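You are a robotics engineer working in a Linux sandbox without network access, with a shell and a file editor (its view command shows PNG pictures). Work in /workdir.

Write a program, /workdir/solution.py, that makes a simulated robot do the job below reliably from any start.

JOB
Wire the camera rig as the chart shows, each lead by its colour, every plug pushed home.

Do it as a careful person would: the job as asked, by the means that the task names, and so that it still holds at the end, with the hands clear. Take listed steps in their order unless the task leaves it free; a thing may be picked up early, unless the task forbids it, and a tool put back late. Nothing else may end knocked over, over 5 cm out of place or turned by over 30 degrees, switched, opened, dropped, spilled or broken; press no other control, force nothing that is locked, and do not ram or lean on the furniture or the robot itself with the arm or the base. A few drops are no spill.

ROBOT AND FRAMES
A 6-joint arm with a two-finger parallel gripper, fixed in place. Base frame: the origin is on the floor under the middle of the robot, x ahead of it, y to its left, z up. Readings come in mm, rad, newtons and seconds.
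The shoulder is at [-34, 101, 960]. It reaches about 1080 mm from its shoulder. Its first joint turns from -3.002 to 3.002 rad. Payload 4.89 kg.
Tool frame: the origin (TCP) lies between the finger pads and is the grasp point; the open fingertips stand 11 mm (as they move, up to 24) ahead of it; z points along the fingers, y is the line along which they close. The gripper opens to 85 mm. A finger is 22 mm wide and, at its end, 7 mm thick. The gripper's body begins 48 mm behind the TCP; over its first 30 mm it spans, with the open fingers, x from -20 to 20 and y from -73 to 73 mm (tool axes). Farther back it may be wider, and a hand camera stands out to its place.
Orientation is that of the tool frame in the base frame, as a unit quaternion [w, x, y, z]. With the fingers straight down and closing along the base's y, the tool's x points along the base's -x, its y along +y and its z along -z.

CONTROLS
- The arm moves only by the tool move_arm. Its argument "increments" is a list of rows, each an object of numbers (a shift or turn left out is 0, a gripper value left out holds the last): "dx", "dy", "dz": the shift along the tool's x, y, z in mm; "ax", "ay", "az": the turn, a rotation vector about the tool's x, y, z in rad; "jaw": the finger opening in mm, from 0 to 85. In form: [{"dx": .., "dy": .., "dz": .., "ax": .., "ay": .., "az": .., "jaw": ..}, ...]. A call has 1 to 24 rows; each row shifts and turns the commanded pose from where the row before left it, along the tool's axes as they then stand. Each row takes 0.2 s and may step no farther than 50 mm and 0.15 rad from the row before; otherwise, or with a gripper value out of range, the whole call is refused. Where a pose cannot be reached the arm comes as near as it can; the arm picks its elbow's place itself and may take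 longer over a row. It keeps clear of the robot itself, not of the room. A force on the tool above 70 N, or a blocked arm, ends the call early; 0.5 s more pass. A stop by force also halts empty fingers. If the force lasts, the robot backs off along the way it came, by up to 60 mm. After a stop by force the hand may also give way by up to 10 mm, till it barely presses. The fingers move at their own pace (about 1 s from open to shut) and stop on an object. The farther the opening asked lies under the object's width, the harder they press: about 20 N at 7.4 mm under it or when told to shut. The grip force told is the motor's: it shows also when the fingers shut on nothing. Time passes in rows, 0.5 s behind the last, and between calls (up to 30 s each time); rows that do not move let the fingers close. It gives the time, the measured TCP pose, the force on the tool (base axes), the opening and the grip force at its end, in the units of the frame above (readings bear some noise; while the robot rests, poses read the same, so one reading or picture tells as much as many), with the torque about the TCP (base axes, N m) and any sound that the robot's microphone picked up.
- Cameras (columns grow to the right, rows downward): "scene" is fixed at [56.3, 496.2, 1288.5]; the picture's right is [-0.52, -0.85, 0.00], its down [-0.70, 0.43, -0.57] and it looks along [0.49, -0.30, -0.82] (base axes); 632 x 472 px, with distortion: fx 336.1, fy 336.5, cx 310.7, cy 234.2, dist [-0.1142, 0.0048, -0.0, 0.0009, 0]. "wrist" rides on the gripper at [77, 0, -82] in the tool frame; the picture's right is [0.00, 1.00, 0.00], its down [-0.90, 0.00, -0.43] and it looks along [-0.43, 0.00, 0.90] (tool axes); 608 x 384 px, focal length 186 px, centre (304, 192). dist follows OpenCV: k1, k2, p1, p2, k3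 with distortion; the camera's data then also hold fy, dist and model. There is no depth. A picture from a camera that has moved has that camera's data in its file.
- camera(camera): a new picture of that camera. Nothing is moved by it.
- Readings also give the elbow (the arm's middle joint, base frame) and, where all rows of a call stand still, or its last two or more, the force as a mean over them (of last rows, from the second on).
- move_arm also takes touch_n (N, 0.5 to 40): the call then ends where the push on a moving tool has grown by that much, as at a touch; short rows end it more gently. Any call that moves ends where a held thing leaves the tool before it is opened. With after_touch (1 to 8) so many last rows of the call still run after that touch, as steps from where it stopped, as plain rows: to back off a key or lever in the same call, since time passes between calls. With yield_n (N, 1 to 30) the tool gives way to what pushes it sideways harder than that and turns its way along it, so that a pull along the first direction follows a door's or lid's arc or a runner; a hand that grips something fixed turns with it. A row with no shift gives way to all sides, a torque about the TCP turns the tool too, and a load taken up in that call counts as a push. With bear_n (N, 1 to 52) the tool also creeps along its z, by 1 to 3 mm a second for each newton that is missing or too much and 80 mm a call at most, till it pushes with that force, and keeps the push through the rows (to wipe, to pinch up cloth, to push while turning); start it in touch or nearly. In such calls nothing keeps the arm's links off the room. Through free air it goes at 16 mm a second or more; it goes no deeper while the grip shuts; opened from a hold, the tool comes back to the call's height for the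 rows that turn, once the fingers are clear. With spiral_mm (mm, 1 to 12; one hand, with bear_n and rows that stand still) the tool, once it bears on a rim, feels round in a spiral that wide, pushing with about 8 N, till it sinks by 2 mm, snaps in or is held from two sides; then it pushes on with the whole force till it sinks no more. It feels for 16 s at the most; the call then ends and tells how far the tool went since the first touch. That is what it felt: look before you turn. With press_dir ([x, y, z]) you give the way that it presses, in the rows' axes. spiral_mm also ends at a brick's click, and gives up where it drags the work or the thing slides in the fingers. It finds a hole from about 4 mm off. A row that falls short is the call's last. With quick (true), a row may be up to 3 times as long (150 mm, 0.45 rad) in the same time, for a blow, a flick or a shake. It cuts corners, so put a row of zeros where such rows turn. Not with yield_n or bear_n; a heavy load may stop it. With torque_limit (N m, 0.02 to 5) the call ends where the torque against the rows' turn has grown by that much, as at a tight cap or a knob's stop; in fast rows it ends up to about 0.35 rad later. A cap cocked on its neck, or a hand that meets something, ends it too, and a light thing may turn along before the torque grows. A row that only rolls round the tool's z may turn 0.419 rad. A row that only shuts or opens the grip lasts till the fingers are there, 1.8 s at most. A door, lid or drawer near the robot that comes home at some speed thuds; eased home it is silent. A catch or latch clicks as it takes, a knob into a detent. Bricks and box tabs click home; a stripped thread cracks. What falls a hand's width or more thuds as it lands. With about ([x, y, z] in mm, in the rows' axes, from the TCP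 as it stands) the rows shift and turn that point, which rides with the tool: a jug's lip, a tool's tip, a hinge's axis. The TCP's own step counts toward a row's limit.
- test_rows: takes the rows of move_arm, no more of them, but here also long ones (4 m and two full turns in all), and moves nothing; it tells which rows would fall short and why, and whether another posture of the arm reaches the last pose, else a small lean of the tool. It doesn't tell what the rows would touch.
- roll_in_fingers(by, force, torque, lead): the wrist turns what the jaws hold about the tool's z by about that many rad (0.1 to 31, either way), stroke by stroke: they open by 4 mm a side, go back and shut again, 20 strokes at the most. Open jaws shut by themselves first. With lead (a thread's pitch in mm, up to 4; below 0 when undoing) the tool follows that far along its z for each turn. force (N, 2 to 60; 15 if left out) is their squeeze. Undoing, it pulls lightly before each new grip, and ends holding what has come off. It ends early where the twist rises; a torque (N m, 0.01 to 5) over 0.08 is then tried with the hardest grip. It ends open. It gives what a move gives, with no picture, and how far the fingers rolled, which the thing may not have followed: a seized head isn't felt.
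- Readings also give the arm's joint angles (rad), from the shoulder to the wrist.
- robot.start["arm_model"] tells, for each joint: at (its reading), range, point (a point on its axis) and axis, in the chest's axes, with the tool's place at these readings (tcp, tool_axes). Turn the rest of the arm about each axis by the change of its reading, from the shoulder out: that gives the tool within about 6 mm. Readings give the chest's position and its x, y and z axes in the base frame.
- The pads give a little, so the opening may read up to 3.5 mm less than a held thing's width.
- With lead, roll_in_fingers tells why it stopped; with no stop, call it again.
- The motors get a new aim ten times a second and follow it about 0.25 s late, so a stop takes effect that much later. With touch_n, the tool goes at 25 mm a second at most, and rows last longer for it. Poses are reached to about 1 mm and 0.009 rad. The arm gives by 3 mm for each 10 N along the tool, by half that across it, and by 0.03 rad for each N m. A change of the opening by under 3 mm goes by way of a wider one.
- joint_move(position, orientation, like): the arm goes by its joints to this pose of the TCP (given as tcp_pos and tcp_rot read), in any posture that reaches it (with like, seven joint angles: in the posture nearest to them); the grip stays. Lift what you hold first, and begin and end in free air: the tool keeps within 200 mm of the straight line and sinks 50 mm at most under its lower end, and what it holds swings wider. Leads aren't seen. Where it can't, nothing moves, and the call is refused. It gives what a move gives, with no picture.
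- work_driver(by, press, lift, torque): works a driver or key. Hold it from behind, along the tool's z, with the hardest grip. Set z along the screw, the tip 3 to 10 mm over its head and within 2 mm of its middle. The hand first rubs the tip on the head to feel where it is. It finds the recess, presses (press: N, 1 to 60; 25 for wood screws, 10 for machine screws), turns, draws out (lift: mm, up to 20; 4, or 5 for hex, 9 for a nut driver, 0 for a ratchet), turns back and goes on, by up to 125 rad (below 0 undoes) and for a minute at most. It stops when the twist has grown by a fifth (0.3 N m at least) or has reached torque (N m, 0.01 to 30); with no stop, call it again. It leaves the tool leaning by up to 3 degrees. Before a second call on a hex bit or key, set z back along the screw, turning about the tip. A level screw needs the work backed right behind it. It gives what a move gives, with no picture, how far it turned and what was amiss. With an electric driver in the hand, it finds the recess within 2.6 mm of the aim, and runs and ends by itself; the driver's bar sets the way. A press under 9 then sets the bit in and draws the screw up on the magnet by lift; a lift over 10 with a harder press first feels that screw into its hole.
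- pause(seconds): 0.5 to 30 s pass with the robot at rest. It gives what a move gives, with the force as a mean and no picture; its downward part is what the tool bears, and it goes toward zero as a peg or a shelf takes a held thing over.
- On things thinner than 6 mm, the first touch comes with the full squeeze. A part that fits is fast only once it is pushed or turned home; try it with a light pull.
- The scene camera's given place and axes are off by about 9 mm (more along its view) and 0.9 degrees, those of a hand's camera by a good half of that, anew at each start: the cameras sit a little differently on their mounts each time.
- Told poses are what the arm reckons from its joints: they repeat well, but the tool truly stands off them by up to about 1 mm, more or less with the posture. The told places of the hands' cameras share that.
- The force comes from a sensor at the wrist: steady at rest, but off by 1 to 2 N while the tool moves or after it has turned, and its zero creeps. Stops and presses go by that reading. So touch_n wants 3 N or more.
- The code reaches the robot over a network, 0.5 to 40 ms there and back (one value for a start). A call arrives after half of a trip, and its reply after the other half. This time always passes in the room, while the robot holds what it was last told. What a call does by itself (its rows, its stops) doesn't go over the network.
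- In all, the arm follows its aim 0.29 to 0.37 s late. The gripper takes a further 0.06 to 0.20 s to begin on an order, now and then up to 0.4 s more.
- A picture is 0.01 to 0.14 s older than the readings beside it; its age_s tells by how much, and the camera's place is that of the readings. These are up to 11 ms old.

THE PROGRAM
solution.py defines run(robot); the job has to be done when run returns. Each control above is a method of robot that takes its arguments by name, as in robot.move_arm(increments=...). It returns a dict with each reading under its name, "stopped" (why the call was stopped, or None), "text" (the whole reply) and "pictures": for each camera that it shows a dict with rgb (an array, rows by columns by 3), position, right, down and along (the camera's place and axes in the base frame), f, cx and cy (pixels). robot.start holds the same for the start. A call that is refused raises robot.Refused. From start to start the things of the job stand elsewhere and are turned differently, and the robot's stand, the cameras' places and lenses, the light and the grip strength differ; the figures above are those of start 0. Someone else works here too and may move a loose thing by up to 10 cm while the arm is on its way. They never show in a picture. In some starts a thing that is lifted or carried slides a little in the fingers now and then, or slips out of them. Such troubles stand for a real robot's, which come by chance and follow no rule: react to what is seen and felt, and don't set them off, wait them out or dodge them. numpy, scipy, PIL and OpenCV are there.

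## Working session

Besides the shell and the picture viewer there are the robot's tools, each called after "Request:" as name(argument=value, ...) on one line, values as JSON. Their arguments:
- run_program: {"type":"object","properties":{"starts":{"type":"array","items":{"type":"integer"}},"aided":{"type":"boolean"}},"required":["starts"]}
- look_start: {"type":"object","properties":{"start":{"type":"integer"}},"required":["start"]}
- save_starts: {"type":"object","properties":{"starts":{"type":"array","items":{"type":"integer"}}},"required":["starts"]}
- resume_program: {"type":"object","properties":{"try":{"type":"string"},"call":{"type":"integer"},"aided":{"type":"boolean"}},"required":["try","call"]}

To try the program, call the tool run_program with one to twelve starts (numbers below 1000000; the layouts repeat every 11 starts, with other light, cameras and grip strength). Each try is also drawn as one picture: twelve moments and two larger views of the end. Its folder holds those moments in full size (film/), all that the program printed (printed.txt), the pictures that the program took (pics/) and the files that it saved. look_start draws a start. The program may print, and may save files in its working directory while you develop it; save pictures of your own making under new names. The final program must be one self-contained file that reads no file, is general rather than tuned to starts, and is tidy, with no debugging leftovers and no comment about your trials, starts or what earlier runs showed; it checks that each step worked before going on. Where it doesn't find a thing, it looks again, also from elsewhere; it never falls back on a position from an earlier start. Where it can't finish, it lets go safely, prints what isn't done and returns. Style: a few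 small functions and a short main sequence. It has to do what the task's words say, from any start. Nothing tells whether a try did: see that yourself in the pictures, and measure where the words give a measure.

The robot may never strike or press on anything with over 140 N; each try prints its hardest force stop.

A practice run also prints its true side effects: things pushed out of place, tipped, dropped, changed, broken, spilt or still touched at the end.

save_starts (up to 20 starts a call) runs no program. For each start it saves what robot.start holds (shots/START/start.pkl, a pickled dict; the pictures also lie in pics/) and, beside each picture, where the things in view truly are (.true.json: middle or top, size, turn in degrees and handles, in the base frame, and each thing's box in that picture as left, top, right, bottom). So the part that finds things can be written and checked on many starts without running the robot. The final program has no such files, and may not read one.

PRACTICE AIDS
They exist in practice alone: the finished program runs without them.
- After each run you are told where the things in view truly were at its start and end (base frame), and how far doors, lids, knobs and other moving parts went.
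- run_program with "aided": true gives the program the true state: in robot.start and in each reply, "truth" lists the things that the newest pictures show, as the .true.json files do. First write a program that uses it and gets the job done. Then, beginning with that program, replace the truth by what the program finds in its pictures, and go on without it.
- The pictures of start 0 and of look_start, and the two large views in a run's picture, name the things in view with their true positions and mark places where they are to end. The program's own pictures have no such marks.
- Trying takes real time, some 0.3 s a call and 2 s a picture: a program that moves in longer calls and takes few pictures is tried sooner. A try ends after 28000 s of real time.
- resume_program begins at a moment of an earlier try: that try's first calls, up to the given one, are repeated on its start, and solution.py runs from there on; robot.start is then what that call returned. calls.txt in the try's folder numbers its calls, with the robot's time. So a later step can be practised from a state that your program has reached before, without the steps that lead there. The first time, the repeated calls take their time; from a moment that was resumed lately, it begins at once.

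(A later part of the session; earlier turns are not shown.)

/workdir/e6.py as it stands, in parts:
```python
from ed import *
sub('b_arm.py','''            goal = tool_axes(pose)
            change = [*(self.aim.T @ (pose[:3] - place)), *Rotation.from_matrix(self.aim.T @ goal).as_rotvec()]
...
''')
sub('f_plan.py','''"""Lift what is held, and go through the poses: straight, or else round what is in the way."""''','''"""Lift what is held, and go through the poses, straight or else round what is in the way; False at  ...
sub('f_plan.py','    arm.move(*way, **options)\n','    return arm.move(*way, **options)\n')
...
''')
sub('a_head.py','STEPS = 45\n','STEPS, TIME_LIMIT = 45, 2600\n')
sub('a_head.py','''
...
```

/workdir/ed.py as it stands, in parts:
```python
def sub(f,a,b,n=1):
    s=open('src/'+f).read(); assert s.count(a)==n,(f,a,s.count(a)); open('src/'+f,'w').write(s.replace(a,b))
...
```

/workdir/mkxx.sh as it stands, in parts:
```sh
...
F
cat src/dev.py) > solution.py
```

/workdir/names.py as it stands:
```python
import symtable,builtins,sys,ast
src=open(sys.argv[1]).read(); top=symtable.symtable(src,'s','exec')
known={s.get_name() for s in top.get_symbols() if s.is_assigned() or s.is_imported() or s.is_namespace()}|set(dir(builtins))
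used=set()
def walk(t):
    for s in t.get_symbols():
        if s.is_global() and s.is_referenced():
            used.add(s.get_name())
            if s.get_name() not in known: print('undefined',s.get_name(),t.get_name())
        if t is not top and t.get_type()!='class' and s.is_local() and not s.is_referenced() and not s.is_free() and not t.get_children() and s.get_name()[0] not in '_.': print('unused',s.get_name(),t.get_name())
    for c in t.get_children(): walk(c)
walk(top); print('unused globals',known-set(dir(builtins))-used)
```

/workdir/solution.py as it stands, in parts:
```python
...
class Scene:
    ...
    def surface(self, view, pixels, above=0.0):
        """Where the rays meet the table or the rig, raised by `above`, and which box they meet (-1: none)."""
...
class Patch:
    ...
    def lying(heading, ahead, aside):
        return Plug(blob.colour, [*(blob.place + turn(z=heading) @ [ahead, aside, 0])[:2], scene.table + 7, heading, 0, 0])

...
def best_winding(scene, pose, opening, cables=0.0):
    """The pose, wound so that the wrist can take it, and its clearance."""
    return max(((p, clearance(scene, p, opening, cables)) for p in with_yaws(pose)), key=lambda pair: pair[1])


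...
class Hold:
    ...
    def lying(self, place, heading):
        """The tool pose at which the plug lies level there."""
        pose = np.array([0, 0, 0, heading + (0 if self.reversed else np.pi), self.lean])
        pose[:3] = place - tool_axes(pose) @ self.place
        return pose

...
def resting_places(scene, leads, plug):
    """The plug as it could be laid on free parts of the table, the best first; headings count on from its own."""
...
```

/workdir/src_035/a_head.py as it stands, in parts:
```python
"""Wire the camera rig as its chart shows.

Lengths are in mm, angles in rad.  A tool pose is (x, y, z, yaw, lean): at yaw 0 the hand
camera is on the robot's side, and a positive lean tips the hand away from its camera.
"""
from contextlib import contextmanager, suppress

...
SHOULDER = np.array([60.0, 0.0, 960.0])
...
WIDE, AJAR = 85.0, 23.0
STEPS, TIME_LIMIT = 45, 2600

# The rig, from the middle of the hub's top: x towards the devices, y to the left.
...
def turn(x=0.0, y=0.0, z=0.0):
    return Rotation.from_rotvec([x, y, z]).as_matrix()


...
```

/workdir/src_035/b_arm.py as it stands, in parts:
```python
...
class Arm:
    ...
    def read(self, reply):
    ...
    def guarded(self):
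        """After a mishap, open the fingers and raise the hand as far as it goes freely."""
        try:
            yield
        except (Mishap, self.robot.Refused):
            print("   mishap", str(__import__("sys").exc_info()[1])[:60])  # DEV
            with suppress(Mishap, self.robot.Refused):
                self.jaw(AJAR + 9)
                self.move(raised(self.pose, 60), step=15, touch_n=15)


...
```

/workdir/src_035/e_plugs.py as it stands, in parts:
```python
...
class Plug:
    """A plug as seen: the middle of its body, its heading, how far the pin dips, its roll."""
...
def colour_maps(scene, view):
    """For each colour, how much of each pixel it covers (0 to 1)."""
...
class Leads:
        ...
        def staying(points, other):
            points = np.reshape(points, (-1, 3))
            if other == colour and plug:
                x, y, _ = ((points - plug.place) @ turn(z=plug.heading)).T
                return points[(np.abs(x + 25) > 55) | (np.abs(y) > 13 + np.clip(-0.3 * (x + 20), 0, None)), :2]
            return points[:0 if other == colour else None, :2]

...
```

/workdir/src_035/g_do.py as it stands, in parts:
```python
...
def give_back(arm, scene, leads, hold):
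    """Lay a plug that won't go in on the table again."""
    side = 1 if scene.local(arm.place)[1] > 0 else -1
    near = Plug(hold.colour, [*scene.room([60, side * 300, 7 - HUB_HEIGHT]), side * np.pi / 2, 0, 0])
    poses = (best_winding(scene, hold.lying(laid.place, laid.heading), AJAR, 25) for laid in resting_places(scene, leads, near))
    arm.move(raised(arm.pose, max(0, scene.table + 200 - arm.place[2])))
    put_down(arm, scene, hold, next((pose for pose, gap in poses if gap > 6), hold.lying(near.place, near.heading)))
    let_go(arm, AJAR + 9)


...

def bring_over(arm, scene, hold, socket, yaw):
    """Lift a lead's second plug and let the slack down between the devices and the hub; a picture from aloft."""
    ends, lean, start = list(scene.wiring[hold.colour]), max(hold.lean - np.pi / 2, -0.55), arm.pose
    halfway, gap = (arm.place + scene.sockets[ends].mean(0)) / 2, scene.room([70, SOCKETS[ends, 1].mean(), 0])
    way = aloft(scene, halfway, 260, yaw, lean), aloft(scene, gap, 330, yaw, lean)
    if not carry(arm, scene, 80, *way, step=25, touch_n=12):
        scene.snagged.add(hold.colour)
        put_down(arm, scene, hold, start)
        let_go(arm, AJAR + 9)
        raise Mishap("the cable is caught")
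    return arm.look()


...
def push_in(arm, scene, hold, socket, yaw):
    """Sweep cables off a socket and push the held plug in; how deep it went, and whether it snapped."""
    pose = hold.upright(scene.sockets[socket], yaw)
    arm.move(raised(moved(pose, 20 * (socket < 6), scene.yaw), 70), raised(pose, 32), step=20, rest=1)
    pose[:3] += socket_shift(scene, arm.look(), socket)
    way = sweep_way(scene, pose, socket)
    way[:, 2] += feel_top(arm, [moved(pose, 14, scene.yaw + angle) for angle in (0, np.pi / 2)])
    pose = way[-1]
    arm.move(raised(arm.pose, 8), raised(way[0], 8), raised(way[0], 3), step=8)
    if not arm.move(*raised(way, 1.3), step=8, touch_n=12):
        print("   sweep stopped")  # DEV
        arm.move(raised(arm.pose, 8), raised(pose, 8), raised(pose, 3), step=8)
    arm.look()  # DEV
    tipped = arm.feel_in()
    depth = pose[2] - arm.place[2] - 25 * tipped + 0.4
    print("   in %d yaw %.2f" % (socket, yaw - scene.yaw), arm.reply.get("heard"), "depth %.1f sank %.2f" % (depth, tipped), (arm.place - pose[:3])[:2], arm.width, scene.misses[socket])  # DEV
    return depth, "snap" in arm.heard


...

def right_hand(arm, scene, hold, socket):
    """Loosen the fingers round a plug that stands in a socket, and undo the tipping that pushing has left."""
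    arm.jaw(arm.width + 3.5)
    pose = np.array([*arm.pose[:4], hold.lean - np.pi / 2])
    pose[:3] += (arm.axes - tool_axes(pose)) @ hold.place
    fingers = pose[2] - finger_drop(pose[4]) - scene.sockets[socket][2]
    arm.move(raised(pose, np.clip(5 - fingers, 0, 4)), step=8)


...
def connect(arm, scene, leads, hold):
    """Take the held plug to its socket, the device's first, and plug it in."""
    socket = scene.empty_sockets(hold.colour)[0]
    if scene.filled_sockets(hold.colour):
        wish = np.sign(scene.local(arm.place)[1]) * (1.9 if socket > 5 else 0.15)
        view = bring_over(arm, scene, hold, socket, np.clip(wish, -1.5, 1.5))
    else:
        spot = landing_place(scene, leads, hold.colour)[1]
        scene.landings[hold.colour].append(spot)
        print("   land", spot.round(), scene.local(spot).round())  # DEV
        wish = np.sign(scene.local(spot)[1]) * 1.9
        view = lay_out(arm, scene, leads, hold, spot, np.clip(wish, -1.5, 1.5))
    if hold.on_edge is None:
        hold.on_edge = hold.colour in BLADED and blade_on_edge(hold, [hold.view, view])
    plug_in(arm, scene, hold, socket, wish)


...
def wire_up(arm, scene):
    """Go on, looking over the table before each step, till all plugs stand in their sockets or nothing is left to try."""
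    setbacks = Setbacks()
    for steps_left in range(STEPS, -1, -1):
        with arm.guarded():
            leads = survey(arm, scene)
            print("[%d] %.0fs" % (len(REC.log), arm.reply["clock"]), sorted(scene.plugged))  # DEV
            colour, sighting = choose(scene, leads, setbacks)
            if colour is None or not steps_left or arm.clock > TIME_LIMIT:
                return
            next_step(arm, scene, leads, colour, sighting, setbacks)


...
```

```bash
cd /workdir; cat > e7.py <<'E'
from ed import *
sub('g_do.py','def bring_over(arm, scene, hold, socket, yaw):','def bring_over(arm, scene, hold, yaw):')
sub('g_do.py','bring_over(arm, scene, hold, socket, np.clip','bring_over(arm, scene, hold, np.clip')
sub('a_head.py','STEPS, TIME_LIMIT = 45, 2600\n','STEP_LIMIT, TIME_LIMIT = 45, 3000\n')
sub('g_do.py','range(STEPS, -1, -1)','range(STEP_LIMIT, -1, -1)')
sub('b_arm.py','''        except (Mishap, self.robot.Refused):
''','''        except (Mishap, ValueError, self.robot.Refused):
''')
sub('b_arm.py','''"""After a mishap, open the fingers and raise the hand as far as it goes freely."""''','''"""After a mishap, a failed fit or a refused move, open the fingers and raise the hand as far as it goes."""''')
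sub('g_do.py','''    """Sweep cables off a socket and push the held plug in; how deep it went, and whether it snapped."""
''','''    """Sweep cables off a socket and push the held plug in; how deep it went, and whether it snapped.

    The hand tips about the plug as it pushes, which lowers the tool but not the pin.
    """
''')
sub('g_do.py','def right_hand(','def straighten(')
sub('g_do.py','right_hand(arm','straighten(arm')
sub('g_do.py','''    poses = (best_winding(scene, hold.lying(laid.place, laid.heading), AJAR, 25) for laid in resting_places(scene, leads, near))
''','''    poses = (best_winding(scene, hold.lying(laid.place, laid.heading), AJAR, 25)
             for laid in resting_places(scene, leads, near))
''')
E
python3 e7.py; cat > final.sh <<'E'
cat src/[a-z]_*.py | grep -v "# DEV" | python3 -c "
import sys,re
s=sys.stdin.read()
s=re.sub(r'\n{4,}','\n\n\n',s); s=re.sub(r'(?<!\n)\n\n(# -----)',r'\n\n\n\1',s)
open('solution.py','w').write(s.rstrip()+'\n')"
python3 names.py solution.py | grep -v "^unused [a-z]* [a-z_]*$"; grep -n "print\|open(\|DEV\|truth\|REC" solution.py; awk 'length>120{print NR": "length}' solution.py | tr '\n' ' '; wc -l solution.py
E
sh final.sh; cat src/c_rig.py; grep -n "#" solution.py | grep -v -- "-----"
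```

```text
unused globals {'run'}
1521:        print("Not done: the rig or its chart wasn't found.")
1525:    print("Not done, still to be connected: " + ", ".join(missing) if missing else "All six leads are connected.")
556: 123 649: 121 686: 123 934: 123 986: 121 998: 121 1234: 121 1238: 121 1239: 123 1504: 122 1525 solution.py

# ---------------------------------------------------------------- finding the rig

def sharpen_corners(grey, corners):
    """Move the four sides of a bright quadrangle onto its edges."""
    along, out = np.linspace(0.2, 0.8, 7), np.arange(-2.5, 2.6, 0.25)
    lines = []
    for a, b in zip(corners, np.roll(corners, -1, 0)):
        normal = np.array([b[1] - a[1], a[0] - b[0]]) / (np.linalg.norm(b - a) + 1e-9)
        normal *= np.sign(normal @ (a - corners.mean(0)))
        profile = sample(grey, a + along[:, None, None] * (b - a) + out[:, None] * normal)
        fall = np.clip(-np.diff(profile, axis=1), 0, None) ** 2
        slope, offset = np.polyfit(along, fall @ (out[1:] - 0.125) / (fall.sum(1) + 1e-6), 1)
        lines.append(np.cross([*(a + offset * normal), 1], [*(b + (offset + slope) * normal), 1]))
    meets = np.cross(np.roll(lines, 1, 0), lines)
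    return meets[:, :2] / (meets[:, 2:] + 1e-12)


def white_squares(view):
    """The sockets' white squares: their corners in the picture and in the room."""
    grey = view.rgb.min(2)
    smooth, window = cv2.GaussianBlur(grey, (0, 0), 0.8), np.ones((15, 15), np.uint8)
    high, low = cv2.dilate(smooth, window), cv2.erode(smooth, window)
    bright = ((grey > (high + low) / 2) & (high > 1.6 * low + 10)).astype(np.uint8)
    found = []
    for outline in cv2.findContours(bright, cv2.RETR_LIST, cv2.CHAIN_APPROX_NONE)[0]:
        area, hull = -cv2.contourArea(outline, True), cv2.convexHull(outline)
        if not 60 < area < 4000 or len(hull) < 4:
            continue
        corners = cv2.approxPolyN(hull.astype(np.float32), 4).reshape(-1, 2)
        if len(corners) != 4 or area < 0.85 * cv2.contourArea(corners):
            continue
        corners = sharpen_corners(grey, sharpen_corners(grey, corners.astype(float)))
        if not np.all(view.rays(corners)[:, 2] < -0.2):
            continue
        unit = view.on_level(corners, view.place[2] - 1) - view.place
        sides = np.linalg.norm(unit - np.roll(unit, 1, 0), axis=1)
        diagonals = np.linalg.norm(unit[:2] - unit[2:], axis=1) / np.sqrt(2)
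        if np.ptp([*sides, *diagonals]) < 0.13 * sides.mean():
            found.append((corners, view.place + unit * SQUARE / sides.mean()))
    return found


def guess_rig(view):
    """A first place (x, y, z, yaw) of the rig from one picture, or None."""
    squares = white_squares(view)
    best, most = None, 6
    for pixels, room in squares:
        for z in room[0, 2] + np.array([-12, -6, 0, 6, 12]):
            hub, top = (np.array([view.on_level(p, level).mean(0) for p, _ in squares])
                        for level in (z, z + SOCKETS[6, 2]))
            start = view.on_level(pixels, z).mean(0)
            for end in hub:
                gaps = np.linalg.norm(end - start) / 50
                yaw = wrap(np.arctan2(*(end - start)[1::-1]) + np.pi / 2)
                if gaps < 2.5 or abs(gaps - round(gaps)) > 0.1 or abs(yaw) > 0.8:
                    continue
                for first in range(6 - round(gaps)):
                    places = (SOCKETS - SOCKETS[first]) @ turn(z=yaw).T + start
                    misses = [np.linalg.norm((hub if k < 6 else top) - place, axis=1).min()
                              for k, place in enumerate(places)]
                    score = np.clip(1.2 - np.array(misses) / 15, 0, 1).sum()
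                    if score > most:
                        best, most = np.array([*places[:6].mean(0), yaw]), score
    return best


def matched_corners(view, rig, reach):
    """Pairs of a square's corners on the rig and in the picture."""
    axes, pairs = turn(z=rig[3]), []
    for pixels, _ in white_squares(view):
        for socket in SOCKETS:
            local = (view.on_level(pixels, rig[2] + socket[2]) - rig[:3]) @ axes
            spread = local - local.mean(0)
            if np.linalg.norm(local.mean(0) - socket) < reach and np.abs(np.abs(spread[:, :2]) - 12).max() < 2.5:
                pairs += zip(socket + np.sign(spread) * [SQUARE / 2, SQUARE / 2, 0], pixels)
    return tuple(map(np.array, zip(*pairs))) if pairs else (np.zeros((0, 3)), np.zeros((0, 2)))


def fit_rig_and_mount(views, rig, mount):
    """Adjust the rig's place and the camera's seat on the hand to all the squares seen."""
    def misses(x):
        out = [x[4:7] / 30, x[7:] / 0.05]
        for view, (local, pixels) in zip(views, matches):
            view.remount(x[4:])
            out.append((view.pixels(local @ turn(z=x[3]).T + x[:3]) - pixels).ravel())
        return np.concatenate(out)

    x = np.concatenate([rig, mount])
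    for reach in (22, 6):
        matches = [matched_corners(view, x[:4], reach) for view in views]
        x = least_squares(misses, x, loss="soft_l1", f_scale=0.4, x_scale=[1, 1, 1, 0.005] + [1] * 3 + [0.005] * 3).x
        left = misses(x)
    good = sum(len(local) >= 12 for local, _ in matches) >= 4 and np.median(np.abs(left)) < 0.5
    print("cal", x.round(4), [len(m[0]) // 4 for m in matches], left.std())  # DEV
    return (x[:4], x[4:]) if good else None


def find_rig(arm):
    """Find the rig, then measure it and the camera's seat from several sides."""
    for x, y, z in ((620, 120, 1010), (680, 60, 980), (560, 200, 980), (600, -120, 1030), (600, 360, 1030)):
        arm.move([x, y, z, 0, 0], jaw=WIDE, rest=1)
        views = [arm.look()]
        rig = guess_rig(views[0])
        if rig is None:
            continue
        for offset in ([40, 0, 115, 1.2, 0], [40, 0, 115, -1.2, 0], [40, 0, 100, 0, -0.5],
                       [70, 0, 115, 0, 0.35], [60, 0, 115, 0, 0]):
            arm.move(np.add([*rig, 0], offset), rest=2)
            views.append(arm.look())
        fitted = fit_rig_and_mount(views, rig, arm.mount)
        if fitted:
            rig, arm.mount = fitted
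            return rig, views
    return None, None

21:# The rig, from the middle of the hub's top: x towards the devices, y to the left.
27:RIG_BOXES = np.array([[[-44, -182, -50], [178, 182, -37]],     # plate
28:                      [[-30, -159, -50], [30, 159, 0]],        # hub
29:                      [[99, -48, -50], [162, 48, 20]],         # strobe
30:                      [[99, 69, -50], [162, 167, 20]],         # cameras
32:                      [[82, -140, -30], [99, 140, 10]]], float)  # lenses
42:# Ways for a pin to push cables off a socket: the places that it passes, as distance and direction from the hole.
```

```bash
cd /workdir; grep -l "caught" runs/035*/log.txt; awk 'length>120{print NR": "$0}' solution.py
```

```text
556:         return Plug(blob.colour, [*(blob.place + turn(z=heading) @ [ahead, aside, 0])[:2], scene.table + 7, heading, 0, 0])
649:     gaps = [np.where(zone, np.linalg.norm(rgb - tone(mask, 5), axis=2), 1e3) for zone, mask in zip(near, masks.values())]
686:         plugs = cKDTree(np.vstack([SHOULDER[:2], *(staying([p.points(outline) for p in self.plugs[c]], c) for c in HUES)]))
934:                 leaning = (np.array([*grip_pose(laid, tilt)[:3], above[3], tilt]) for tilt in np.linspace(0, lean or 0, 5))
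986:         points, boxes = scene.surface(view, np.argwhere(colour_maps(scene, view)[other] > 0.6)[:, ::-1].astype(float), 3)
998:             taken = np.sum((mine[:, 0] < 15) & (np.abs(mine[:, 1] - 14) < 8)) + np.sum((theirs[:, :2] < [15, 22]).all(1))
1234:     """Poses that lift a whole lead and carry it, clear of the rig and well inside the table's edges, to over a place."""
1238:     stops += [(scene.room([60, y, 0]), 590) for y in np.sign(there) * np.array([-220, 0, 220]) if (y - here) * there > 0]
1239:     return [aloft(scene, scene.inside(place), height, np.arctan2(place[1], place[0]) / 2, lean) for place, height in stops]
1504:     """Go on, looking over the table before each step, till all plugs stand in their sockets or nothing is left to try."""
```

```bash
cd /workdir; cp solution.py before_wrap.py; cat > e8.py <<'E'
from ed import *
sub('e_plugs.py','''        return Plug(blob.colour, [*(blob.place + turn(z=heading) @ [ahead, aside, 0])[:2], scene.table + 7, heading, 0, 0])
''','''        return Plug(blob.colour,
                    [*(blob.place + turn(z=heading) @ [ahead, aside, 0])[:2], scene.table + 7, heading, 0, 0])
''')
sub('e_plugs.py','axis=2), 1e3) for zone, mask in zip(near, masks.values())]','axis=2), 1e3)\n            for zone, mask in zip(near, masks.values())]')
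sub('e_plugs.py','np.vstack([SHOULDER[:2], *(staying([p.points','np.vstack([SHOULDER[:2],\n                                   *(staying([p.points')
sub('f_plan.py','above[3], tilt]) for tilt in','above[3], tilt])\n                           for tilt in')
sub('f_plan.py','''        points, boxes = scene.surface(view, np.argwhere(colour_maps(scene, view)[other] > 0.6)[:, ::-1].astype(float), 3)
''','''        points, boxes = scene.surface(
            view, np.argwhere(colour_maps(scene, view)[other] > 0.6)[:, ::-1].astype(float), 3)
''')
sub('f_plan.py','''taken = np.sum((mine[:, 0] < 15) & (np.abs(mine[:, 1] - 14) < 8)) + np.sum((theirs[:, :2] < [15, 22]).all(1))''','''taken = (np.sum((mine[:, 0] < 15) & (np.abs(mine[:, 1] - 14) < 8))
                     + np.sum((theirs[:, :2] < [15, 22]).all(1)))''')
sub('g_do.py',"Poses that lift a whole lead and carry it, clear of the rig and well inside the table's edges, to over a place.","Poses that lift a whole lead and carry it, clear of the rig and inside the table's edges, to over a place.")
sub('g_do.py',"np.array([-220, 0, 220]) if (y","np.array([-220, 0, 220])\n              if (y")
sub('g_do.py',"/ 2, lean) for place, height in stops]","/ 2, lean)\n            for place, height in stops]")
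sub('g_do.py',"Go on, looking over the table before each step, till all plugs stand in their sockets or nothing is left to try.","Look over the table and take a step, till all plugs stand in their sockets or nothing is left to try.")
sub('a_head.py','''"""Wire the camera rig as its chart shows.

''','''"""Wire the camera rig as its chart shows.

The hand's camera finds the rig and reads the chart.  Then each lead's plugs are picked up in turn and
pushed in till they snap home, the device's end first; before each step the table is looked over anew.

''')
E
python3 e8.py; sh final.sh; python3 - <<'E'
import ast
def norm(f):
    t=ast.parse(open(f).read())
    for n in ast.walk(t):
        if isinstance(n,(ast.Module,ast.FunctionDef,ast.ClassDef)) and ast.get_docstring(n): n.body=n.body[1:]
    return ast.dump(t)
print('same code:',norm('solution.py')==norm('before_wrap.py'))
import solution; print(solution.run)
E
cp solution.py final_036.py; cp -r src src_036; head -50 solution.py; tail -32 solution.py
```

```text
unused globals {'run'}
1532:        print("Not done: the rig or its chart wasn't found.")
1536:    print("Not done, still to be connected: " + ", ".join(missing) if missing else "All six leads are connected.")
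1536 solution.py
same code: True
<function run at 0x7f1ca2b72160>
"""Wire the camera rig as its chart shows.

The hand's camera finds the rig and reads the chart.  Then each lead's plugs are picked up in turn and
pushed in till they snap home, the device's end first; before each step the table is looked over anew.

Lengths are in mm, angles in rad.  A tool pose is (x, y, z, yaw, lean): at yaw 0 the hand
camera is on the robot's side, and a positive lean tips the hand away from its camera.
"""
from contextlib import contextmanager, suppress

import cv2
import numpy as np
from scipy.ndimage import map_coordinates
from scipy.optimize import least_squares
from scipy.spatial import cKDTree
from scipy.spatial.transform import Rotation

UP = np.array([0.0, 0.0, 1.0])
SHOULDER = np.array([60.0, 0.0, 960.0])
FINGER_REACH, FINGER_HALF = 24.0, 11.0
WIDE, AJAR = 85.0, 23.0
STEP_LIMIT, TIME_LIMIT = 45, 3000

# The rig, from the middle of the hub's top: x towards the devices, y to the left.
SOCKETS = np.array([[0, y, 0] for y in (125, 75, 25, -25, -75, -125)]
                   + [[130, y, 20.2] for y in (142, 94, 24, -24, -94, -142)], float)
SQUARE = 23.7
WHITE_SPOTS = np.array([[x, y, 0] for x in (-7, 7) for y in (-7, 7)])
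HUB_HEIGHT = 44.0
RIG_BOXES = np.array([[[-44, -182, -50], [178, 182, -37]],     # plate
                      [[-30, -159, -50], [30, 159, 0]],        # hub
                      [[99, -48, -50], [162, 48, 20]],         # strobe
                      [[99, 69, -50], [162, 167, 20]],         # cameras
                      [[99, -167, -50], [162, -69, 20]],
                      [[82, -140, -30], [99, 140, 10]]], float)  # lenses
TABLE_DEPTH, TABLE_HALF = 550, 550
CHART_FOOT, CHART_HALF, CHART_TOP, CHART_LEAN = 330, 212, 265, 0.53

HUES = {"red": (-15, 11), "orange": (11, 33), "yellow": (33, 65),
        "green": (95, 165), "blue": (203, 240), "purple": (245, 295)}
BLADED = ("blue", "green")
PIN_LENGTH = {"red": 9, "orange": 14, "yellow": 14, "green": 9, "blue": 9, "purple": 14}
PIN_SPAN = {"red": 3.2, "orange": 2.2, "yellow": 2.2, "green": 6.5, "blue": 6.5, "purple": 2.2}

# Ways for a pin to push cables off a socket: the places that it passes, as distance and direction from the hole.
RING = [(0, 0)] + [(22, angle) for angle in np.arange(15) * np.pi / 6]
WIDE_RING = [(1.9 * distance, angle) for distance, angle in RING]
COMB = [(22, np.pi), (0, 0), (19, 1.35), (50, 0.16), (50, -0.16), (19, -1.35)]
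SWEEPS = [(RING, 0), (WIDE_RING, 0), (COMB, 0), (COMB, np.pi / 2), (COMB, -np.pi / 2), (COMB, np.pi)]

    setbacks.add(colour, sighting.place)
    plug, views = inspect(arm, scene, sighting, tries)
    if plug is None:
        return setbacks.add(colour, sighting.place)
    hold = grasp(arm, scene, leads, plug, views)
    if hold:
        deliver(arm, scene, leads, hold)


def wire_up(arm, scene):
    """Look over the table and take a step, till all plugs stand in their sockets or nothing is left to try."""
    setbacks = Setbacks()
    for steps_left in range(STEP_LIMIT, -1, -1):
        with arm.guarded():
            leads = survey(arm, scene)
            colour, sighting = choose(scene, leads, setbacks)
            if colour is None or not steps_left or arm.clock > TIME_LIMIT:
                return
            next_step(arm, scene, leads, colour, sighting, setbacks)


def run(robot):
    arm, scene = Arm(robot), None
    for _ in range(3):
        with arm.guarded():
            scene = scene or set_up(arm)
    if scene is None:
        print("Not done: the rig or its chart wasn't found.")
        return
    wire_up(arm, scene)
    missing = [colour for colour in HUES if scene.empty_sockets(colour)]
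    print("Not done, still to be connected: " + ", ".join(missing) if missing else "All six leads are connected.")
```

Request:
run_program(starts=[313,314,315,316,317,318,319,320,321,322,323,324])

```text
start 313: the program ran to its end; ended at 1093 s after 530 calls; force stops 0; side effects: none; picture: runs/036_start313/film.png
truly, at the start (base frame, mm): blue lead middle [809.0, -195.0, 743.0]; blue plug middle [688.0, -185.0, 747.0], turned -30.0 degrees; blue plug middle [698.0, -146.0, 747.0], turned -67.0 degrees; green lead middle [821.0, 408.0, 743.0]; green plug middle [699.0, 388.0, 747.0], turned 172.0 degrees; green plug middle [703.0, 429.0, 747.0], turned 3.0 degrees; yellow lead middle [669.0, -239.0, 743.0]; yellow plug middle [562.0, -294.0, 747.0], turned -5.0 degrees; yellow plug middle [545.0, -258.0, 747.0], turned -140.0 degrees; purple lead middle [633.0, 403.0, 743.0]; purple plug middle [508.0, 414.0, 747.0], turned 174.0 degrees; purple plug middle [519.0, 453.0, 747.0], turned -26.0 degrees; orange lead middle [705.0, 558.0, 743.0]; orange plug middle [611.0, 477.0, 747.0], turned 11.0 degrees; orange plug middle [590.0, 511.0, 747.0], turned 0.0 degrees; red lead middle [695.0, -57.0, 743.0]
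truly, at the end (base frame, mm): blue lead middle [659.0, 304.0, 819.0]; blue plug middle [676.0, 303.0, 818.0], turned -86.0 degrees; blue plug middle [547.0, 276.0, 798.0], turned -85.0 degrees; green lead middle [656.0, 172.0, 843.0]; green plug middle [552.0, 226.0, 798.0], turned -84.0 degrees; green plug middle [694.0, 68.0, 818.0], turned 96.0 degrees; yellow lead middle [626.0, 260.0, 829.0]; yellow plug middle [555.0, 176.0, 796.0], turned -174.0 degrees; yellow plug middle [679.0, 255.0, 816.0], turned -17.0 degrees; purple lead middle [625.0, 209.0, 821.0]; purple plug middle [559.0, 127.0, 796.0], turned -171.0 degrees; purple plug middle [685.0, 185.0, 816.0], turned -17.0 degrees; orange lead middle [666.0, 103.0, 858.0]; orange plug middle [563.0, 77.0, 796.0], turned 95.0 degrees; orange plug middle [697.0, 20.0, 816.0], turned 30.0 degrees; red lead middle [642.0, 46.0, 816.0]
All six leads are connected.

start 314: the program ran to its end; ended at 1091 s after 523 calls; force stops 0; side effects: none; picture: runs/036_start314/film.png
truly, at the start (base frame, mm): blue lead middle [727.0, -156.0, 743.0]; blue plug middle [625.0, -223.0, 747.0], turned 43.0 degrees; blue plug middle [609.0, -186.0, 747.0], turned -154.0 degrees; green lead middle [593.0, 408.0, 743.0]; green plug middle [485.0, 353.0, 747.0], turned 120.0 degrees; green plug middle [473.0, 391.0, 747.0], turned -180.0 degrees; yellow lead middle [688.0, -281.0, 743.0]; yellow plug middle [585.0, -349.0, 747.0], turned 4.0 degrees; yellow plug middle [568.0, -313.0, 747.0], turned -7.0 degrees; purple lead middle [734.0, 501.0, 743.0]; purple plug middle [613.0, 473.0, 747.0], turned -45.0 degrees; purple plug middle [611.0, 513.0, 747.0], turned 4.0 degrees; orange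 lead middle [586.0, 502.0, 743.0]; orange plug middle [480.0, 438.0, 747.0], turned -161.0 degrees; orange plug middle [465.0, 475.0, 747.0], turned -60.0 degrees; red lead middle [589.0, -162.0, 744.0]
truly, at the end (base frame, mm): blue lead middle [608.0, 279.0, 819.0]; blue plug middle [518.0, 243.0, 798.0], turned 94.0 degrees; blue plug middle [646.0, 268.0, 818.0], turned -86.0 degrees; green lead middle [562.0, 80.0, 841.0]; green plug middle [661.0, 33.0, 818.0], turned -88.0 degrees; green plug middle [521.0, 193.0, 798.0], turned -88.0 degrees; yellow lead middle [594.0, 227.0, 822.0]; yellow plug middle [524.0, 143.0, 796.0], turned 163.0 degrees; yellow plug middle [649.0, 221.0, 816.0], turned -18.0 degrees; purple lead middle [602.0, 153.0, 810.0]; purple plug middle [527.0, 93.0, 796.0], turned 163.0 degrees; purple plug middle [654.0, 151.0, 816.0], turned -41.0 degrees; orange lead middle [631.0, -29.0, 817.0]; orange plug middle [531.0, 43.0, 796.0], turned 70.0 degrees; orange plug middle [665.0, -15.0, 816.0], turned 26.0 degrees; red lead middle [643.0, 0.0, 813.0]
All six leads are connected.

start 315: the program ran to its end; ended at 1369 s after 633 calls; force stops 0; side effects: none; picture: runs/036_start315/film.png
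truly, at the start (base frame, mm): blue lead middle [742.0, -61.0, 744.0]; blue plug middle [643.0, -130.0, 747.0], turned 41.0 degrees; blue plug middle [625.0, -94.0, 747.0], turned -85.0 degrees; green lead middle [833.0, 499.0, 744.0]; green plug middle [712.0, 489.0, 747.0], turned -9.0 degrees; green plug middle [715.0, 529.0, 747.0], turned -93.0 degrees; yellow lead middle [756.0, -211.0, 743.0]; yellow plug middle [633.0, -223.0, 747.0], turned -24.0 degrees; yellow plug middle [635.0, -183.0, 747.0], turned -35.0 degrees; purple lead middle [677.0, 684.0, 743.0]; purple plug middle [570.0, 622.0, 747.0], turned 1.0 degrees; purple plug middle [555.0, 659.0, 747.0], turned -10.0 degrees; orange lead middle [734.0, 487.0, 743.0]; orange plug middle [611.0, 468.0, 747.0], turned -175.0 degrees; orange plug middle [611.0, 508.0, 747.0], turned -98.0 degrees; red lead middle [783.0, -35.0, 745.0]
truly, at the end (base frame, mm): blue lead middle [707.0, 357.0, 803.0]; blue plug middle [619.0, 320.0, 798.0], turned -92.0 degrees; blue plug middle [749.0, 336.0, 818.0], turned -91.0 degrees; green lead middle [683.0, 147.0, 830.0]; green plug middle [745.0, 100.0, 818.0], turned 87.0 degrees; green plug middle [618.0, 270.0, 798.0], turned 90.0 degrees; yellow lead middle [661.0, 295.0, 813.0]; yellow plug middle [749.0, 288.0, 816.0], turned 113.0 degrees; yellow plug middle [617.0, 221.0, 796.0], turned -90.0 degrees; purple lead middle [709.0, 136.0, 844.0]; purple plug middle [747.0, 218.0, 816.0], turned -71.0 degrees; purple plug middle [616.0, 171.0, 796.0], turned -1.0 degrees; orange lead middle [718.0, 53.0, 809.0]; orange plug middle [615.0, 121.0, 796.0], turned 82.0 degrees; orange plug middle [744.0, 52.0, 816.0], turned 19.0 degrees; red lead middle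 [652.0, 168.0, 821.0]
All six leads are connected.

start 316: the program ran to its end; ended at 1200 s after 573 calls; force stops 0; side effects: none; picture: runs/036_start316/film.png
truly, at the start (base frame, mm): blue lead middle [834.0, -294.0, 744.0]; blue plug middle [712.0, -288.0, 747.0], turned -11.0 degrees; blue plug middle [722.0, -251.0, 747.0], turned -87.0 degrees; green lead middle [863.0, 371.0, 744.0]; green plug middle [775.0, 284.0, 747.0], turned 153.0 degrees; green plug middle [755.0, 319.0, 747.0], turned 140.0 degrees; yellow lead middle [751.0, -337.0, 743.0]; yellow plug middle [644.0, -396.0, 747.0], turned 40.0 degrees; yellow plug middle [628.0, -360.0, 747.0], turned -147.0 degrees; purple lead middle [838.0, 429.0, 743.0]; purple plug middle [721.0, 469.0, 747.0], turned -82.0 degrees; purple plug middle [739.0, 505.0, 747.0], turned -135.0 degrees; orange lead middle [739.0, 341.0, 744.0]; orange plug middle [618.0, 328.0, 747.0], turned 27.0 degrees; orange plug middle [620.0, 369.0, 747.0], turned 58.0 degrees; red lead middle [786.0, -170.0, 743.0]
truly, at the end (base frame, mm): blue lead middle [789.0, 191.0, 811.0]; blue plug middle [810.0, 186.0, 818.0], turned -91.0 degrees; blue plug middle [679.0, 175.0, 798.0], turned -91.0 degrees; green lead middle [730.0, 9.0, 806.0]; green plug middle [677.0, 124.0, 798.0], turned 85.0 degrees; green plug middle [799.0, -50.0, 818.0], turned -94.0 degrees; yellow lead middle [717.0, 125.0, 818.0]; yellow plug middle [808.0, 138.0, 816.0], turned 109.0 degrees; yellow plug middle [675.0, 75.0, 796.0], turned -95.0 degrees; purple lead middle [764.0, -14.0, 847.0]; purple plug middle [805.0, 68.0, 816.0], turned -50.0 degrees; purple plug middle [673.0, 24.0, 796.0], turned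 -4.0 degrees; orange lead middle [728.0, -102.0, 812.0]; orange plug middle [797.0, -98.0, 816.0], turned -120.0 degrees; orange plug middle [671.0, -25.0, 796.0], turned -96.0 degrees; red lead middle [743.0, -55.0, 814.0]
All six leads are connected.

start 317: the program ran to its end; ended at 1152 s after 550 calls; force stops 0; side effects: none; picture: runs/036_start317/film.png
truly, at the start (base frame, mm): blue lead middle [673.0, -245.0, 743.0]; blue plug middle [559.0, -267.0, 747.0], turned -82.0 degrees; blue plug middle [550.0, -228.0, 747.0], turned 177.0 degrees; green lead middle [768.0, 304.0, 743.0]; green plug middle [649.0, 277.0, 747.0], turned 72.0 degrees; green plug middle [647.0, 317.0, 747.0], turned 14.0 degrees; yellow lead middle [869.0, -331.0, 743.0]; yellow plug middle [755.0, -379.0, 747.0], turned -7.0 degrees; yellow plug middle [745.0, -340.0, 747.0], turned -17.0 degrees; purple lead middle [752.0, 578.0, 743.0]; purple plug middle [658.0, 497.0, 747.0], turned -12.0 degrees; purple plug middle [637.0, 531.0, 747.0], turned -28.0 degrees; orange lead middle [673.0, 358.0, 743.0]; orange plug middle [550.0, 343.0, 747.0], turned -22.0 degrees; orange plug middle [551.0, 383.0, 747.0], turned -33.0 degrees; red lead middle [852.0, -203.0, 743.0]
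truly, at the end (base frame, mm): blue lead middle [681.0, 172.0, 813.0]; blue plug middle [617.0, 197.0, 798.0], turned 89.0 degrees; blue plug middle [748.0, 207.0, 818.0], turned -93.0 degrees; green lead middle [717.0, 91.0, 841.0]; green plug middle [615.0, 147.0, 798.0], turned 87.0 degrees; green plug middle [736.0, -28.0, 818.0], turned 89.0 degrees; yellow lead middle [708.0, 176.0, 819.0]; yellow plug middle [746.0, 160.0, 816.0], turned 3.0 degrees; yellow plug middle [613.0, 97.0, 796.0], turned -88.0 degrees; purple lead middle [668.0, 61.0, 820.0]; purple plug middle [610.0, 47.0, 796.0], turned 26.0 degrees; purple plug middle [742.0, 90.0, 816.0], turned 116.0 degrees; orange lead middle [703.0, -74.0, 812.0]; orange plug middle [607.0, -3.0, 796.0], turned 87.0 degrees; orange plug middle [734.0, -76.0, 816.0], turned 20.0 degrees; red lead middle [724.0, -34.0, 824.0]
All six leads are connected.

start 318: the program ran to its end; ended at 1402 s after 638 calls; force stops 0; side effects: none; picture: runs/036_start318/film.png
truly, at the start (base frame, mm): blue lead middle [879.0, -330.0, 743.0]; blue plug middle [768.0, -280.0, 747.0], turned -26.0 degrees; blue plug middle [790.0, -246.0, 747.0], turned -87.0 degrees; green lead middle [907.0, 294.0, 743.0]; green plug middle [784.0, 282.0, 747.0], turned 163.0 degrees; green plug middle [792.0, 321.0, 747.0], turned 108.0 degrees; yellow lead middle [826.0, -443.0, 743.0]; yellow plug middle [708.0, -406.0, 747.0], turned -47.0 degrees; yellow plug middle [725.0, -370.0, 747.0], turned -57.0 degrees; purple lead middle [829.0, 443.0, 743.0]; purple plug middle [705.0, 445.0, 747.0], turned -30.0 degrees; purple plug middle [712.0, 484.0, 747.0], turned -41.0 degrees; orange lead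 middle [805.0, 344.0, 743.0]; orange plug middle [680.0, 331.0, 747.0], turned -132.0 degrees; orange plug middle [697.0, 368.0, 747.0], turned 1.0 degrees; red lead middle [769.0, -189.0, 743.0]
truly, at the end (base frame, mm): blue lead middle [829.0, 214.0, 804.0]; blue plug middle [854.0, 200.0, 819.0], turned -92.0 degrees; blue plug middle [723.0, 194.0, 800.0], turned -93.0 degrees; green lead middle [788.0, 27.0, 861.0]; green plug middle [840.0, -34.0, 818.0], turned 85.0 degrees; green plug middle [721.0, 141.0, 798.0], turned 88.0 degrees; yellow lead middle [806.0, 75.0, 846.0]; yellow plug middle [718.0, 92.0, 796.0], turned 176.0 degrees; yellow plug middle [851.0, 153.0, 816.0], turned -12.0 degrees; purple lead middle [777.0, 89.0, 817.0]; purple plug middle [715.0, 42.0, 796.0], turned 111.0 degrees; purple plug middle [847.0, 83.0, 816.0], turned 108.0 degrees; orange lead middle [809.0, -81.0, 826.0]; orange plug middle [711.0, -8.0, 796.0], turned 176.0 degrees; orange plug middle [838.0, -82.0, 816.0], turned 19.0 degrees; red lead middle [827.0, -41.0, 826.0]
All six leads are connected.

start 319: the program ran to its end; ended at 1168 s after 554 calls; force stops 0; side effects: none; picture: runs/036_start319/film.png
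truly, at the start (base frame, mm): blue lead middle [677.0, -17.0, 743.0]; blue plug middle [573.0, -80.0, 747.0], turned 41.0 degrees; blue plug middle [558.0, -43.0, 747.0], turned -49.0 degrees; green lead middle [797.0, 540.0, 744.0]; green plug middle [682.0, 499.0, 747.0], turned 114.0 degrees; green plug middle [676.0, 547.0, 747.0], turned 8.0 degrees; yellow lead middle [730.0, -174.0, 743.0]; yellow plug middle [606.0, -173.0, 747.0], turned -30.0 degrees; yellow plug middle [613.0, -134.0, 747.0], turned -41.0 degrees; purple lead middle [627.0, 603.0, 743.0]; purple plug middle [507.0, 572.0, 747.0], turned 26.0 degrees; purple plug middle [504.0, 612.0, 747.0], turned -20.0 degrees; orange lead middle [681.0, 545.0, 743.0]; orange plug middle [578.0, 482.0, 747.0], turned 15.0 degrees; orange plug middle [558.0, 518.0, 747.0], turned -124.0 degrees; red lead middle [755.0, 33.0, 767.0]
truly, at the end (base frame, mm): blue lead middle [643.0, 413.0, 814.0]; blue plug middle [550.0, 387.0, 798.0], turned 86.0 degrees; blue plug middle [681.0, 390.0, 818.0], turned -95.0 degrees; green lead middle [638.0, 276.0, 856.0]; green plug middle [545.0, 336.0, 798.0], turned 85.0 degrees; green plug middle [658.0, 155.0, 818.0], turned 86.0 degrees; yellow lead middle [619.0, 362.0, 821.0]; yellow plug middle [540.0, 287.0, 796.0], turned 179.0 degrees; yellow plug middle [676.0, 342.0, 816.0], turned -5.0 degrees; purple lead middle [597.0, 324.0, 823.0]; purple plug middle [669.0, 273.0, 816.0], turned 105.0 degrees; purple plug middle [535.0, 237.0, 796.0], turned 21.0 degrees; orange lead middle [618.0, 115.0, 818.0]; orange plug middle [653.0, 107.0, 816.0], turned 17.0 degrees; orange plug middle [530.0, 187.0, 796.0], turned -96.0 degrees; red lead middle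 [651.0, 173.0, 828.0]
All six leads are connected.

start 320: the program ran to its end; ended at 1127 s after 539 calls; force stops 0; side effects: none; picture: runs/036_start320/film.png
truly, at the start (base frame, mm): blue lead middle [631.0, -186.0, 743.0]; blue plug middle [518.0, -216.0, 747.0], turned -133.0 degrees; blue plug middle [507.0, -177.0, 747.0], turned 126.0 degrees; green lead middle [798.0, 385.0, 743.0]; green plug middle [683.0, 344.0, 747.0], turned 80.0 degrees; green plug middle [676.0, 384.0, 747.0], turned 21.0 degrees; yellow lead middle [735.0, -357.0, 743.0]; yellow plug middle [618.0, -315.0, 747.0], turned -49.0 degrees; yellow plug middle [638.0, -280.0, 747.0], turned -60.0 degrees; purple lead middle [628.0, 578.0, 743.0]; purple plug middle [527.0, 506.0, 747.0], turned 6.0 degrees; purple plug middle [509.0, 542.0, 747.0], turned -4.0 degrees; orange lead middle [706.0, 424.0, 743.0]; orange plug middle [580.0, 411.0, 747.0], turned -156.0 degrees; orange plug middle [592.0, 449.0, 747.0], turned -15.0 degrees; red lead middle [687.0, -105.0, 743.0]
truly, at the end (base frame, mm): blue lead middle [604.0, 198.0, 828.0]; blue plug middle [680.0, 253.0, 818.0], turned -82.0 degrees; blue plug middle [553.0, 219.0, 798.0], turned 99.0 degrees; green lead middle [630.0, 62.0, 822.0]; green plug middle [713.0, 20.0, 818.0], turned 97.0 degrees; green plug middle [560.0, 169.0, 798.0], turned 97.0 degrees; yellow lead middle [669.0, 118.0, 854.0]; yellow plug middle [686.0, 206.0, 816.0], turned -16.0 degrees; yellow plug middle [568.0, 119.0, 796.0], turned 7.0 degrees; purple lead middle [671.0, 49.0, 849.0]; purple plug middle [696.0, 136.0, 816.0], turned -39.0 degrees; purple plug middle [575.0, 69.0, 796.0], turned -82.0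 degrees; orange lead middle [689.0, 48.0, 847.0]; orange plug middle [582.0, 20.0, 796.0], turned 75.0 degrees; orange plug middle [720.0, -28.0, 816.0], turned 33.0 degrees; red lead middle [652.0, 8.0, 812.0]
All six leads are connected.

start 321: the program ran to its end; ended at 1146 s after 548 calls; force stops 0; side effects: none; picture: runs/036_start321/film.png
truly, at the start (base frame, mm): blue lead middle [834.0, -260.0, 743.0]; blue plug middle [715.0, -285.0, 747.0], turned 10.0 degrees; blue plug middle [713.0, -245.0, 747.0], turned -50.0 degrees; green lead middle [742.0, 310.0, 743.0]; green plug middle [623.0, 286.0, 747.0], turned 101.0 degrees; green plug middle [621.0, 326.0, 747.0], turned 174.0 degrees; yellow lead middle [696.0, -427.0, 743.0]; yellow plug middle [576.0, -395.0, 747.0], turned -44.0 degrees; yellow plug middle [592.0, -358.0, 747.0], turned -55.0 degrees; purple lead middle [698.0, 427.0, 743.0]; purple plug middle [580.0, 466.0, 747.0], turned -46.0 degrees; purple plug middle [599.0, 502.0, 747.0], turned 170.0 degrees; orange lead middle [777.0, 452.0, 745.0]; orange plug middle [691.0, 362.0, 747.0], turned 34.0 degrees; orange plug middle [666.0, 395.0, 747.0], turned 38.0 degrees; red lead middle [851.0, -183.0, 743.0]
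truly, at the end (base frame, mm): blue lead middle [719.0, 221.0, 818.0]; blue plug middle [625.0, 196.0, 798.0], turned 85.0 degrees; blue plug middle [756.0, 202.0, 818.0], turned -94.0 degrees; green lead middle [667.0, 20.0, 829.0]; green plug middle [737.0, -32.0, 818.0], turned 84.0 degrees; green plug middle [620.0, 145.0, 799.0], turned 86.0 degrees; yellow lead middle [727.0, 76.0, 835.0]; yellow plug middle [752.0, 155.0, 816.0], turned -29.0 degrees; yellow plug middle [617.0, 96.0, 796.0], turned -95.0 degrees; purple lead middle [698.0, 113.0, 828.0]; purple plug middle [613.0, 46.0, 796.0], turned 177.0 degrees; purple plug middle [747.0, 85.0, 816.0], turned -49.0 degrees; orange lead middle [698.0, 7.0, 839.0]; orange plug middle [734.0, -80.0, 816.0], turned 23.0 degrees; orange plug middle [610.0, -4.0, 796.0], turned 176.0 degrees; red lead middle [682.0, -41.0, 816.0]
All six leads are connected.

start 322: the program ran to its end; ended at 3094 s after 1439 calls; force stops 0; side effects: none; picture: runs/036_start322/film.png
truly, at the start (base frame, mm): blue lead middle [737.0, -197.0, 743.0]; blue plug middle [632.0, -257.0, 747.0], turned 70.0 degrees; blue plug middle [618.0, -220.0, 747.0], turned -71.0 degrees; green lead middle [700.0, 293.0, 743.0]; green plug middle [605.0, 217.0, 747.0], turned -93.0 degrees; green plug middle [602.0, 257.0, 747.0], turned -154.0 degrees; yellow lead middle [764.0, -341.0, 743.0]; yellow plug middle [644.0, -374.0, 747.0], turned -14.0 degrees; yellow plug middle [640.0, -334.0, 747.0], turned -25.0 degrees; purple lead middle [875.0, 438.0, 743.0]; purple plug middle [762.0, 488.0, 747.0], turned -53.0 degrees; purple plug middle [784.0, 522.0, 747.0], turned -64.0 degrees; orange lead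 middle [795.0, 312.0, 743.0]; orange plug middle [675.0, 339.0, 747.0], turned -22.0 degrees; orange plug middle [691.0, 376.0, 747.0], turned -19.0 degrees; red lead middle [730.0, -128.0, 743.0]
truly, at the end (base frame, mm): blue lead middle [777.0, 245.0, 812.0]; blue plug middle [795.0, 225.0, 818.0], turned -110.0 degrees; blue plug middle [668.0, 260.0, 798.0], turned -110.0 degrees; green lead middle [699.0, -183.0, 757.0]; green plug middle [672.0, -130.0, 750.0], turned 152.0 degrees; green plug middle [662.0, -231.0, 747.0], turned -75.0 degrees; yellow lead middle [728.0, 215.0, 823.0]; yellow plug middle [630.0, 167.0, 796.0], turned 165.0 degrees; yellow plug middle [777.0, 181.0, 816.0], turned -42.0 degrees; purple lead middle [685.0, 73.0, 815.0]; purple plug middle [750.0, 116.0, 816.0], turned -57.0 degrees; purple plug middle [611.0, 120.0, 796.0], turned -110.0 degrees; orange lead middle [634.0, -18.0, 798.0]; orange plug middle [593.0, 74.0, 796.0], turned 153.0 degrees; orange plug middle [688.0, -37.0, 816.0], turned 177.0 degrees; red lead middle [644.0, 107.0, 811.0]
Not done, still to be connected: green

start 323: the program ran to its end; ended at 2479 s after 1138 calls; force stops 0; side effects: none; picture: runs/036_start323/film.png
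truly, at the start (base frame, mm): blue lead middle [744.0, -147.0, 743.0]; blue plug middle [624.0, -134.0, 747.0], turned 167.0 degrees; blue plug middle [635.0, -95.0, 747.0], turned 119.0 degrees; green lead middle [862.0, 459.0, 743.0]; green plug middle [742.0, 423.0, 747.0], turned 175.0 degrees; green plug middle [750.0, 442.0, 747.0], turned -6.0 degrees; yellow lead middle [693.0, -163.0, 746.0]; yellow plug middle [590.0, -227.0, 747.0], turned 28.0 degrees; yellow plug middle [571.0, -192.0, 747.0], turned -6.0 degrees; purple lead middle [695.0, 589.0, 743.0]; purple plug middle [571.0, 566.0, 747.0], turned -111.0 degrees; purple plug middle [575.0, 606.0, 747.0], turned -99.0 degrees; orange lead middle [763.0, 520.0, 743.0]; orange plug middle [638.0, 517.0, 747.0], turned -96.0 degrees; orange plug middle [645.0, 556.0, 747.0], turned 21.0 degrees; red lead middle [842.0, -89.0, 743.0]
truly, at the end (base frame, mm): blue lead middle [680.0, 265.0, 854.0]; blue plug middle [740.0, 336.0, 818.0], turned -94.0 degrees; blue plug middle [609.0, 328.0, 798.0], turned -94.0 degrees; green lead middle [712.0, 217.0, 829.0]; green plug middle [606.0, 278.0, 798.0], turned 85.0 degrees; green plug middle [724.0, 101.0, 818.0], turned 88.0 degrees; yellow lead middle [710.0, 212.0, 856.0]; yellow plug middle [737.0, 289.0, 816.0], turned -28.0 degrees; yellow plug middle [602.0, 228.0, 796.0], turned -93.0 degrees; purple lead middle [679.0, 201.0, 820.0]; purple plug middle [599.0, 178.0, 796.0], turned -95.0 degrees; purple plug middle [732.0, 219.0, 816.0], turned -138.0 degrees; orange lead middle [708.0, 139.0, 841.0]; orange plug middle [721.0, 53.0, 816.0], turned 30.0 degrees; orange plug middle [596.0, 129.0, 796.0], turned -12.0 degrees; red lead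 middle [654.0, 169.0, 814.0]
All six leads are connected.

start 324: the program ran to its end; ended at 1155 s after 549 calls; force stops 0; side effects: none; picture: runs/036_start324/film.png
truly, at the start (base frame, mm): blue lead middle [809.0, -195.0, 743.0]; blue plug middle [688.0, -185.0, 747.0], turned -30.0 degrees; blue plug middle [698.0, -146.0, 747.0], turned -67.0 degrees; green lead middle [821.0, 408.0, 743.0]; green plug middle [699.0, 388.0, 747.0], turned 172.0 degrees; green plug middle [703.0, 429.0, 747.0], turned 3.0 degrees; yellow lead middle [669.0, -239.0, 743.0]; yellow plug middle [562.0, -294.0, 747.0], turned -5.0 degrees; yellow plug middle [545.0, -258.0, 747.0], turned -140.0 degrees; purple lead middle [633.0, 403.0, 743.0]; purple plug middle [508.0, 414.0, 747.0], turned 174.0 degrees; purple plug middle [519.0, 453.0, 747.0], turned -26.0 degrees; orange lead middle [705.0, 558.0, 743.0]; orange plug middle [611.0, 477.0, 747.0], turned 11.0 degrees; orange plug middle [590.0, 511.0, 747.0], turned 0.0 degrees; red lead middle [695.0, -57.0, 743.0]
truly, at the end (base frame, mm): blue lead middle [642.0, 323.0, 799.0]; blue plug middle [676.0, 303.0, 818.0], turned -84.0 degrees; blue plug middle [547.0, 277.0, 799.0], turned -85.0 degrees; green lead middle [651.0, 124.0, 835.0]; green plug middle [551.0, 227.0, 798.0], turned 93.0 degrees; green plug middle [694.0, 68.0, 818.0], turned -87.0 degrees; yellow lead middle [623.0, 255.0, 809.0]; yellow plug middle [555.0, 176.0, 796.0], turned 98.0 degrees; yellow plug middle [679.0, 255.0, 816.0], turned 7.0 degrees; purple lead middle [614.0, 213.0, 813.0]; purple plug middle [559.0, 127.0, 796.0], turned 99.0 degrees; purple plug middle [685.0, 185.0, 816.0], turned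 118.0 degrees; orange lead middle [663.0, 101.0, 857.0]; orange plug middle [563.0, 77.0, 796.0], turned 95.0 degrees; orange plug middle [697.0, 20.0, 816.0], turned 27.0 degrees; red lead middle [684.0, 75.0, 832.0]
All six leads are connected.
```

```bash
cd /workdir; ls runs | tail -12; ls runs/036_start313 runs/036_start313/film; ls runs/036_start313/pics | tail -6; tail -3 runs/036_start313/calls.txt; cat runs/036_start313/printed.txt
```

```text
036_start313
036_start314
036_start315
036_start316
036_start317
036_start318
036_start319
036_start320
036_start321
036_start322
036_start323
036_start324
runs/036_start313:
calls.txt
film
film.png
pics
printed.txt
solution.py

runs/036_start313/film:
00_0s.png
01_41s.png
02_78s.png
03_116s.png
04_171s.png
05_257s.png
06_330s.png
07_471s.png
08_655s.png
09_859s.png
10_957s.png
11_1093s.png
579_wrist.json
579_wrist.png
581_wrist.json
581_wrist.png
583_wrist.json
583_wrist.png
528 1091.6 s camera
529 1093.2 s move_arm
530 1093.2 s camera
All six leads are connected.
```

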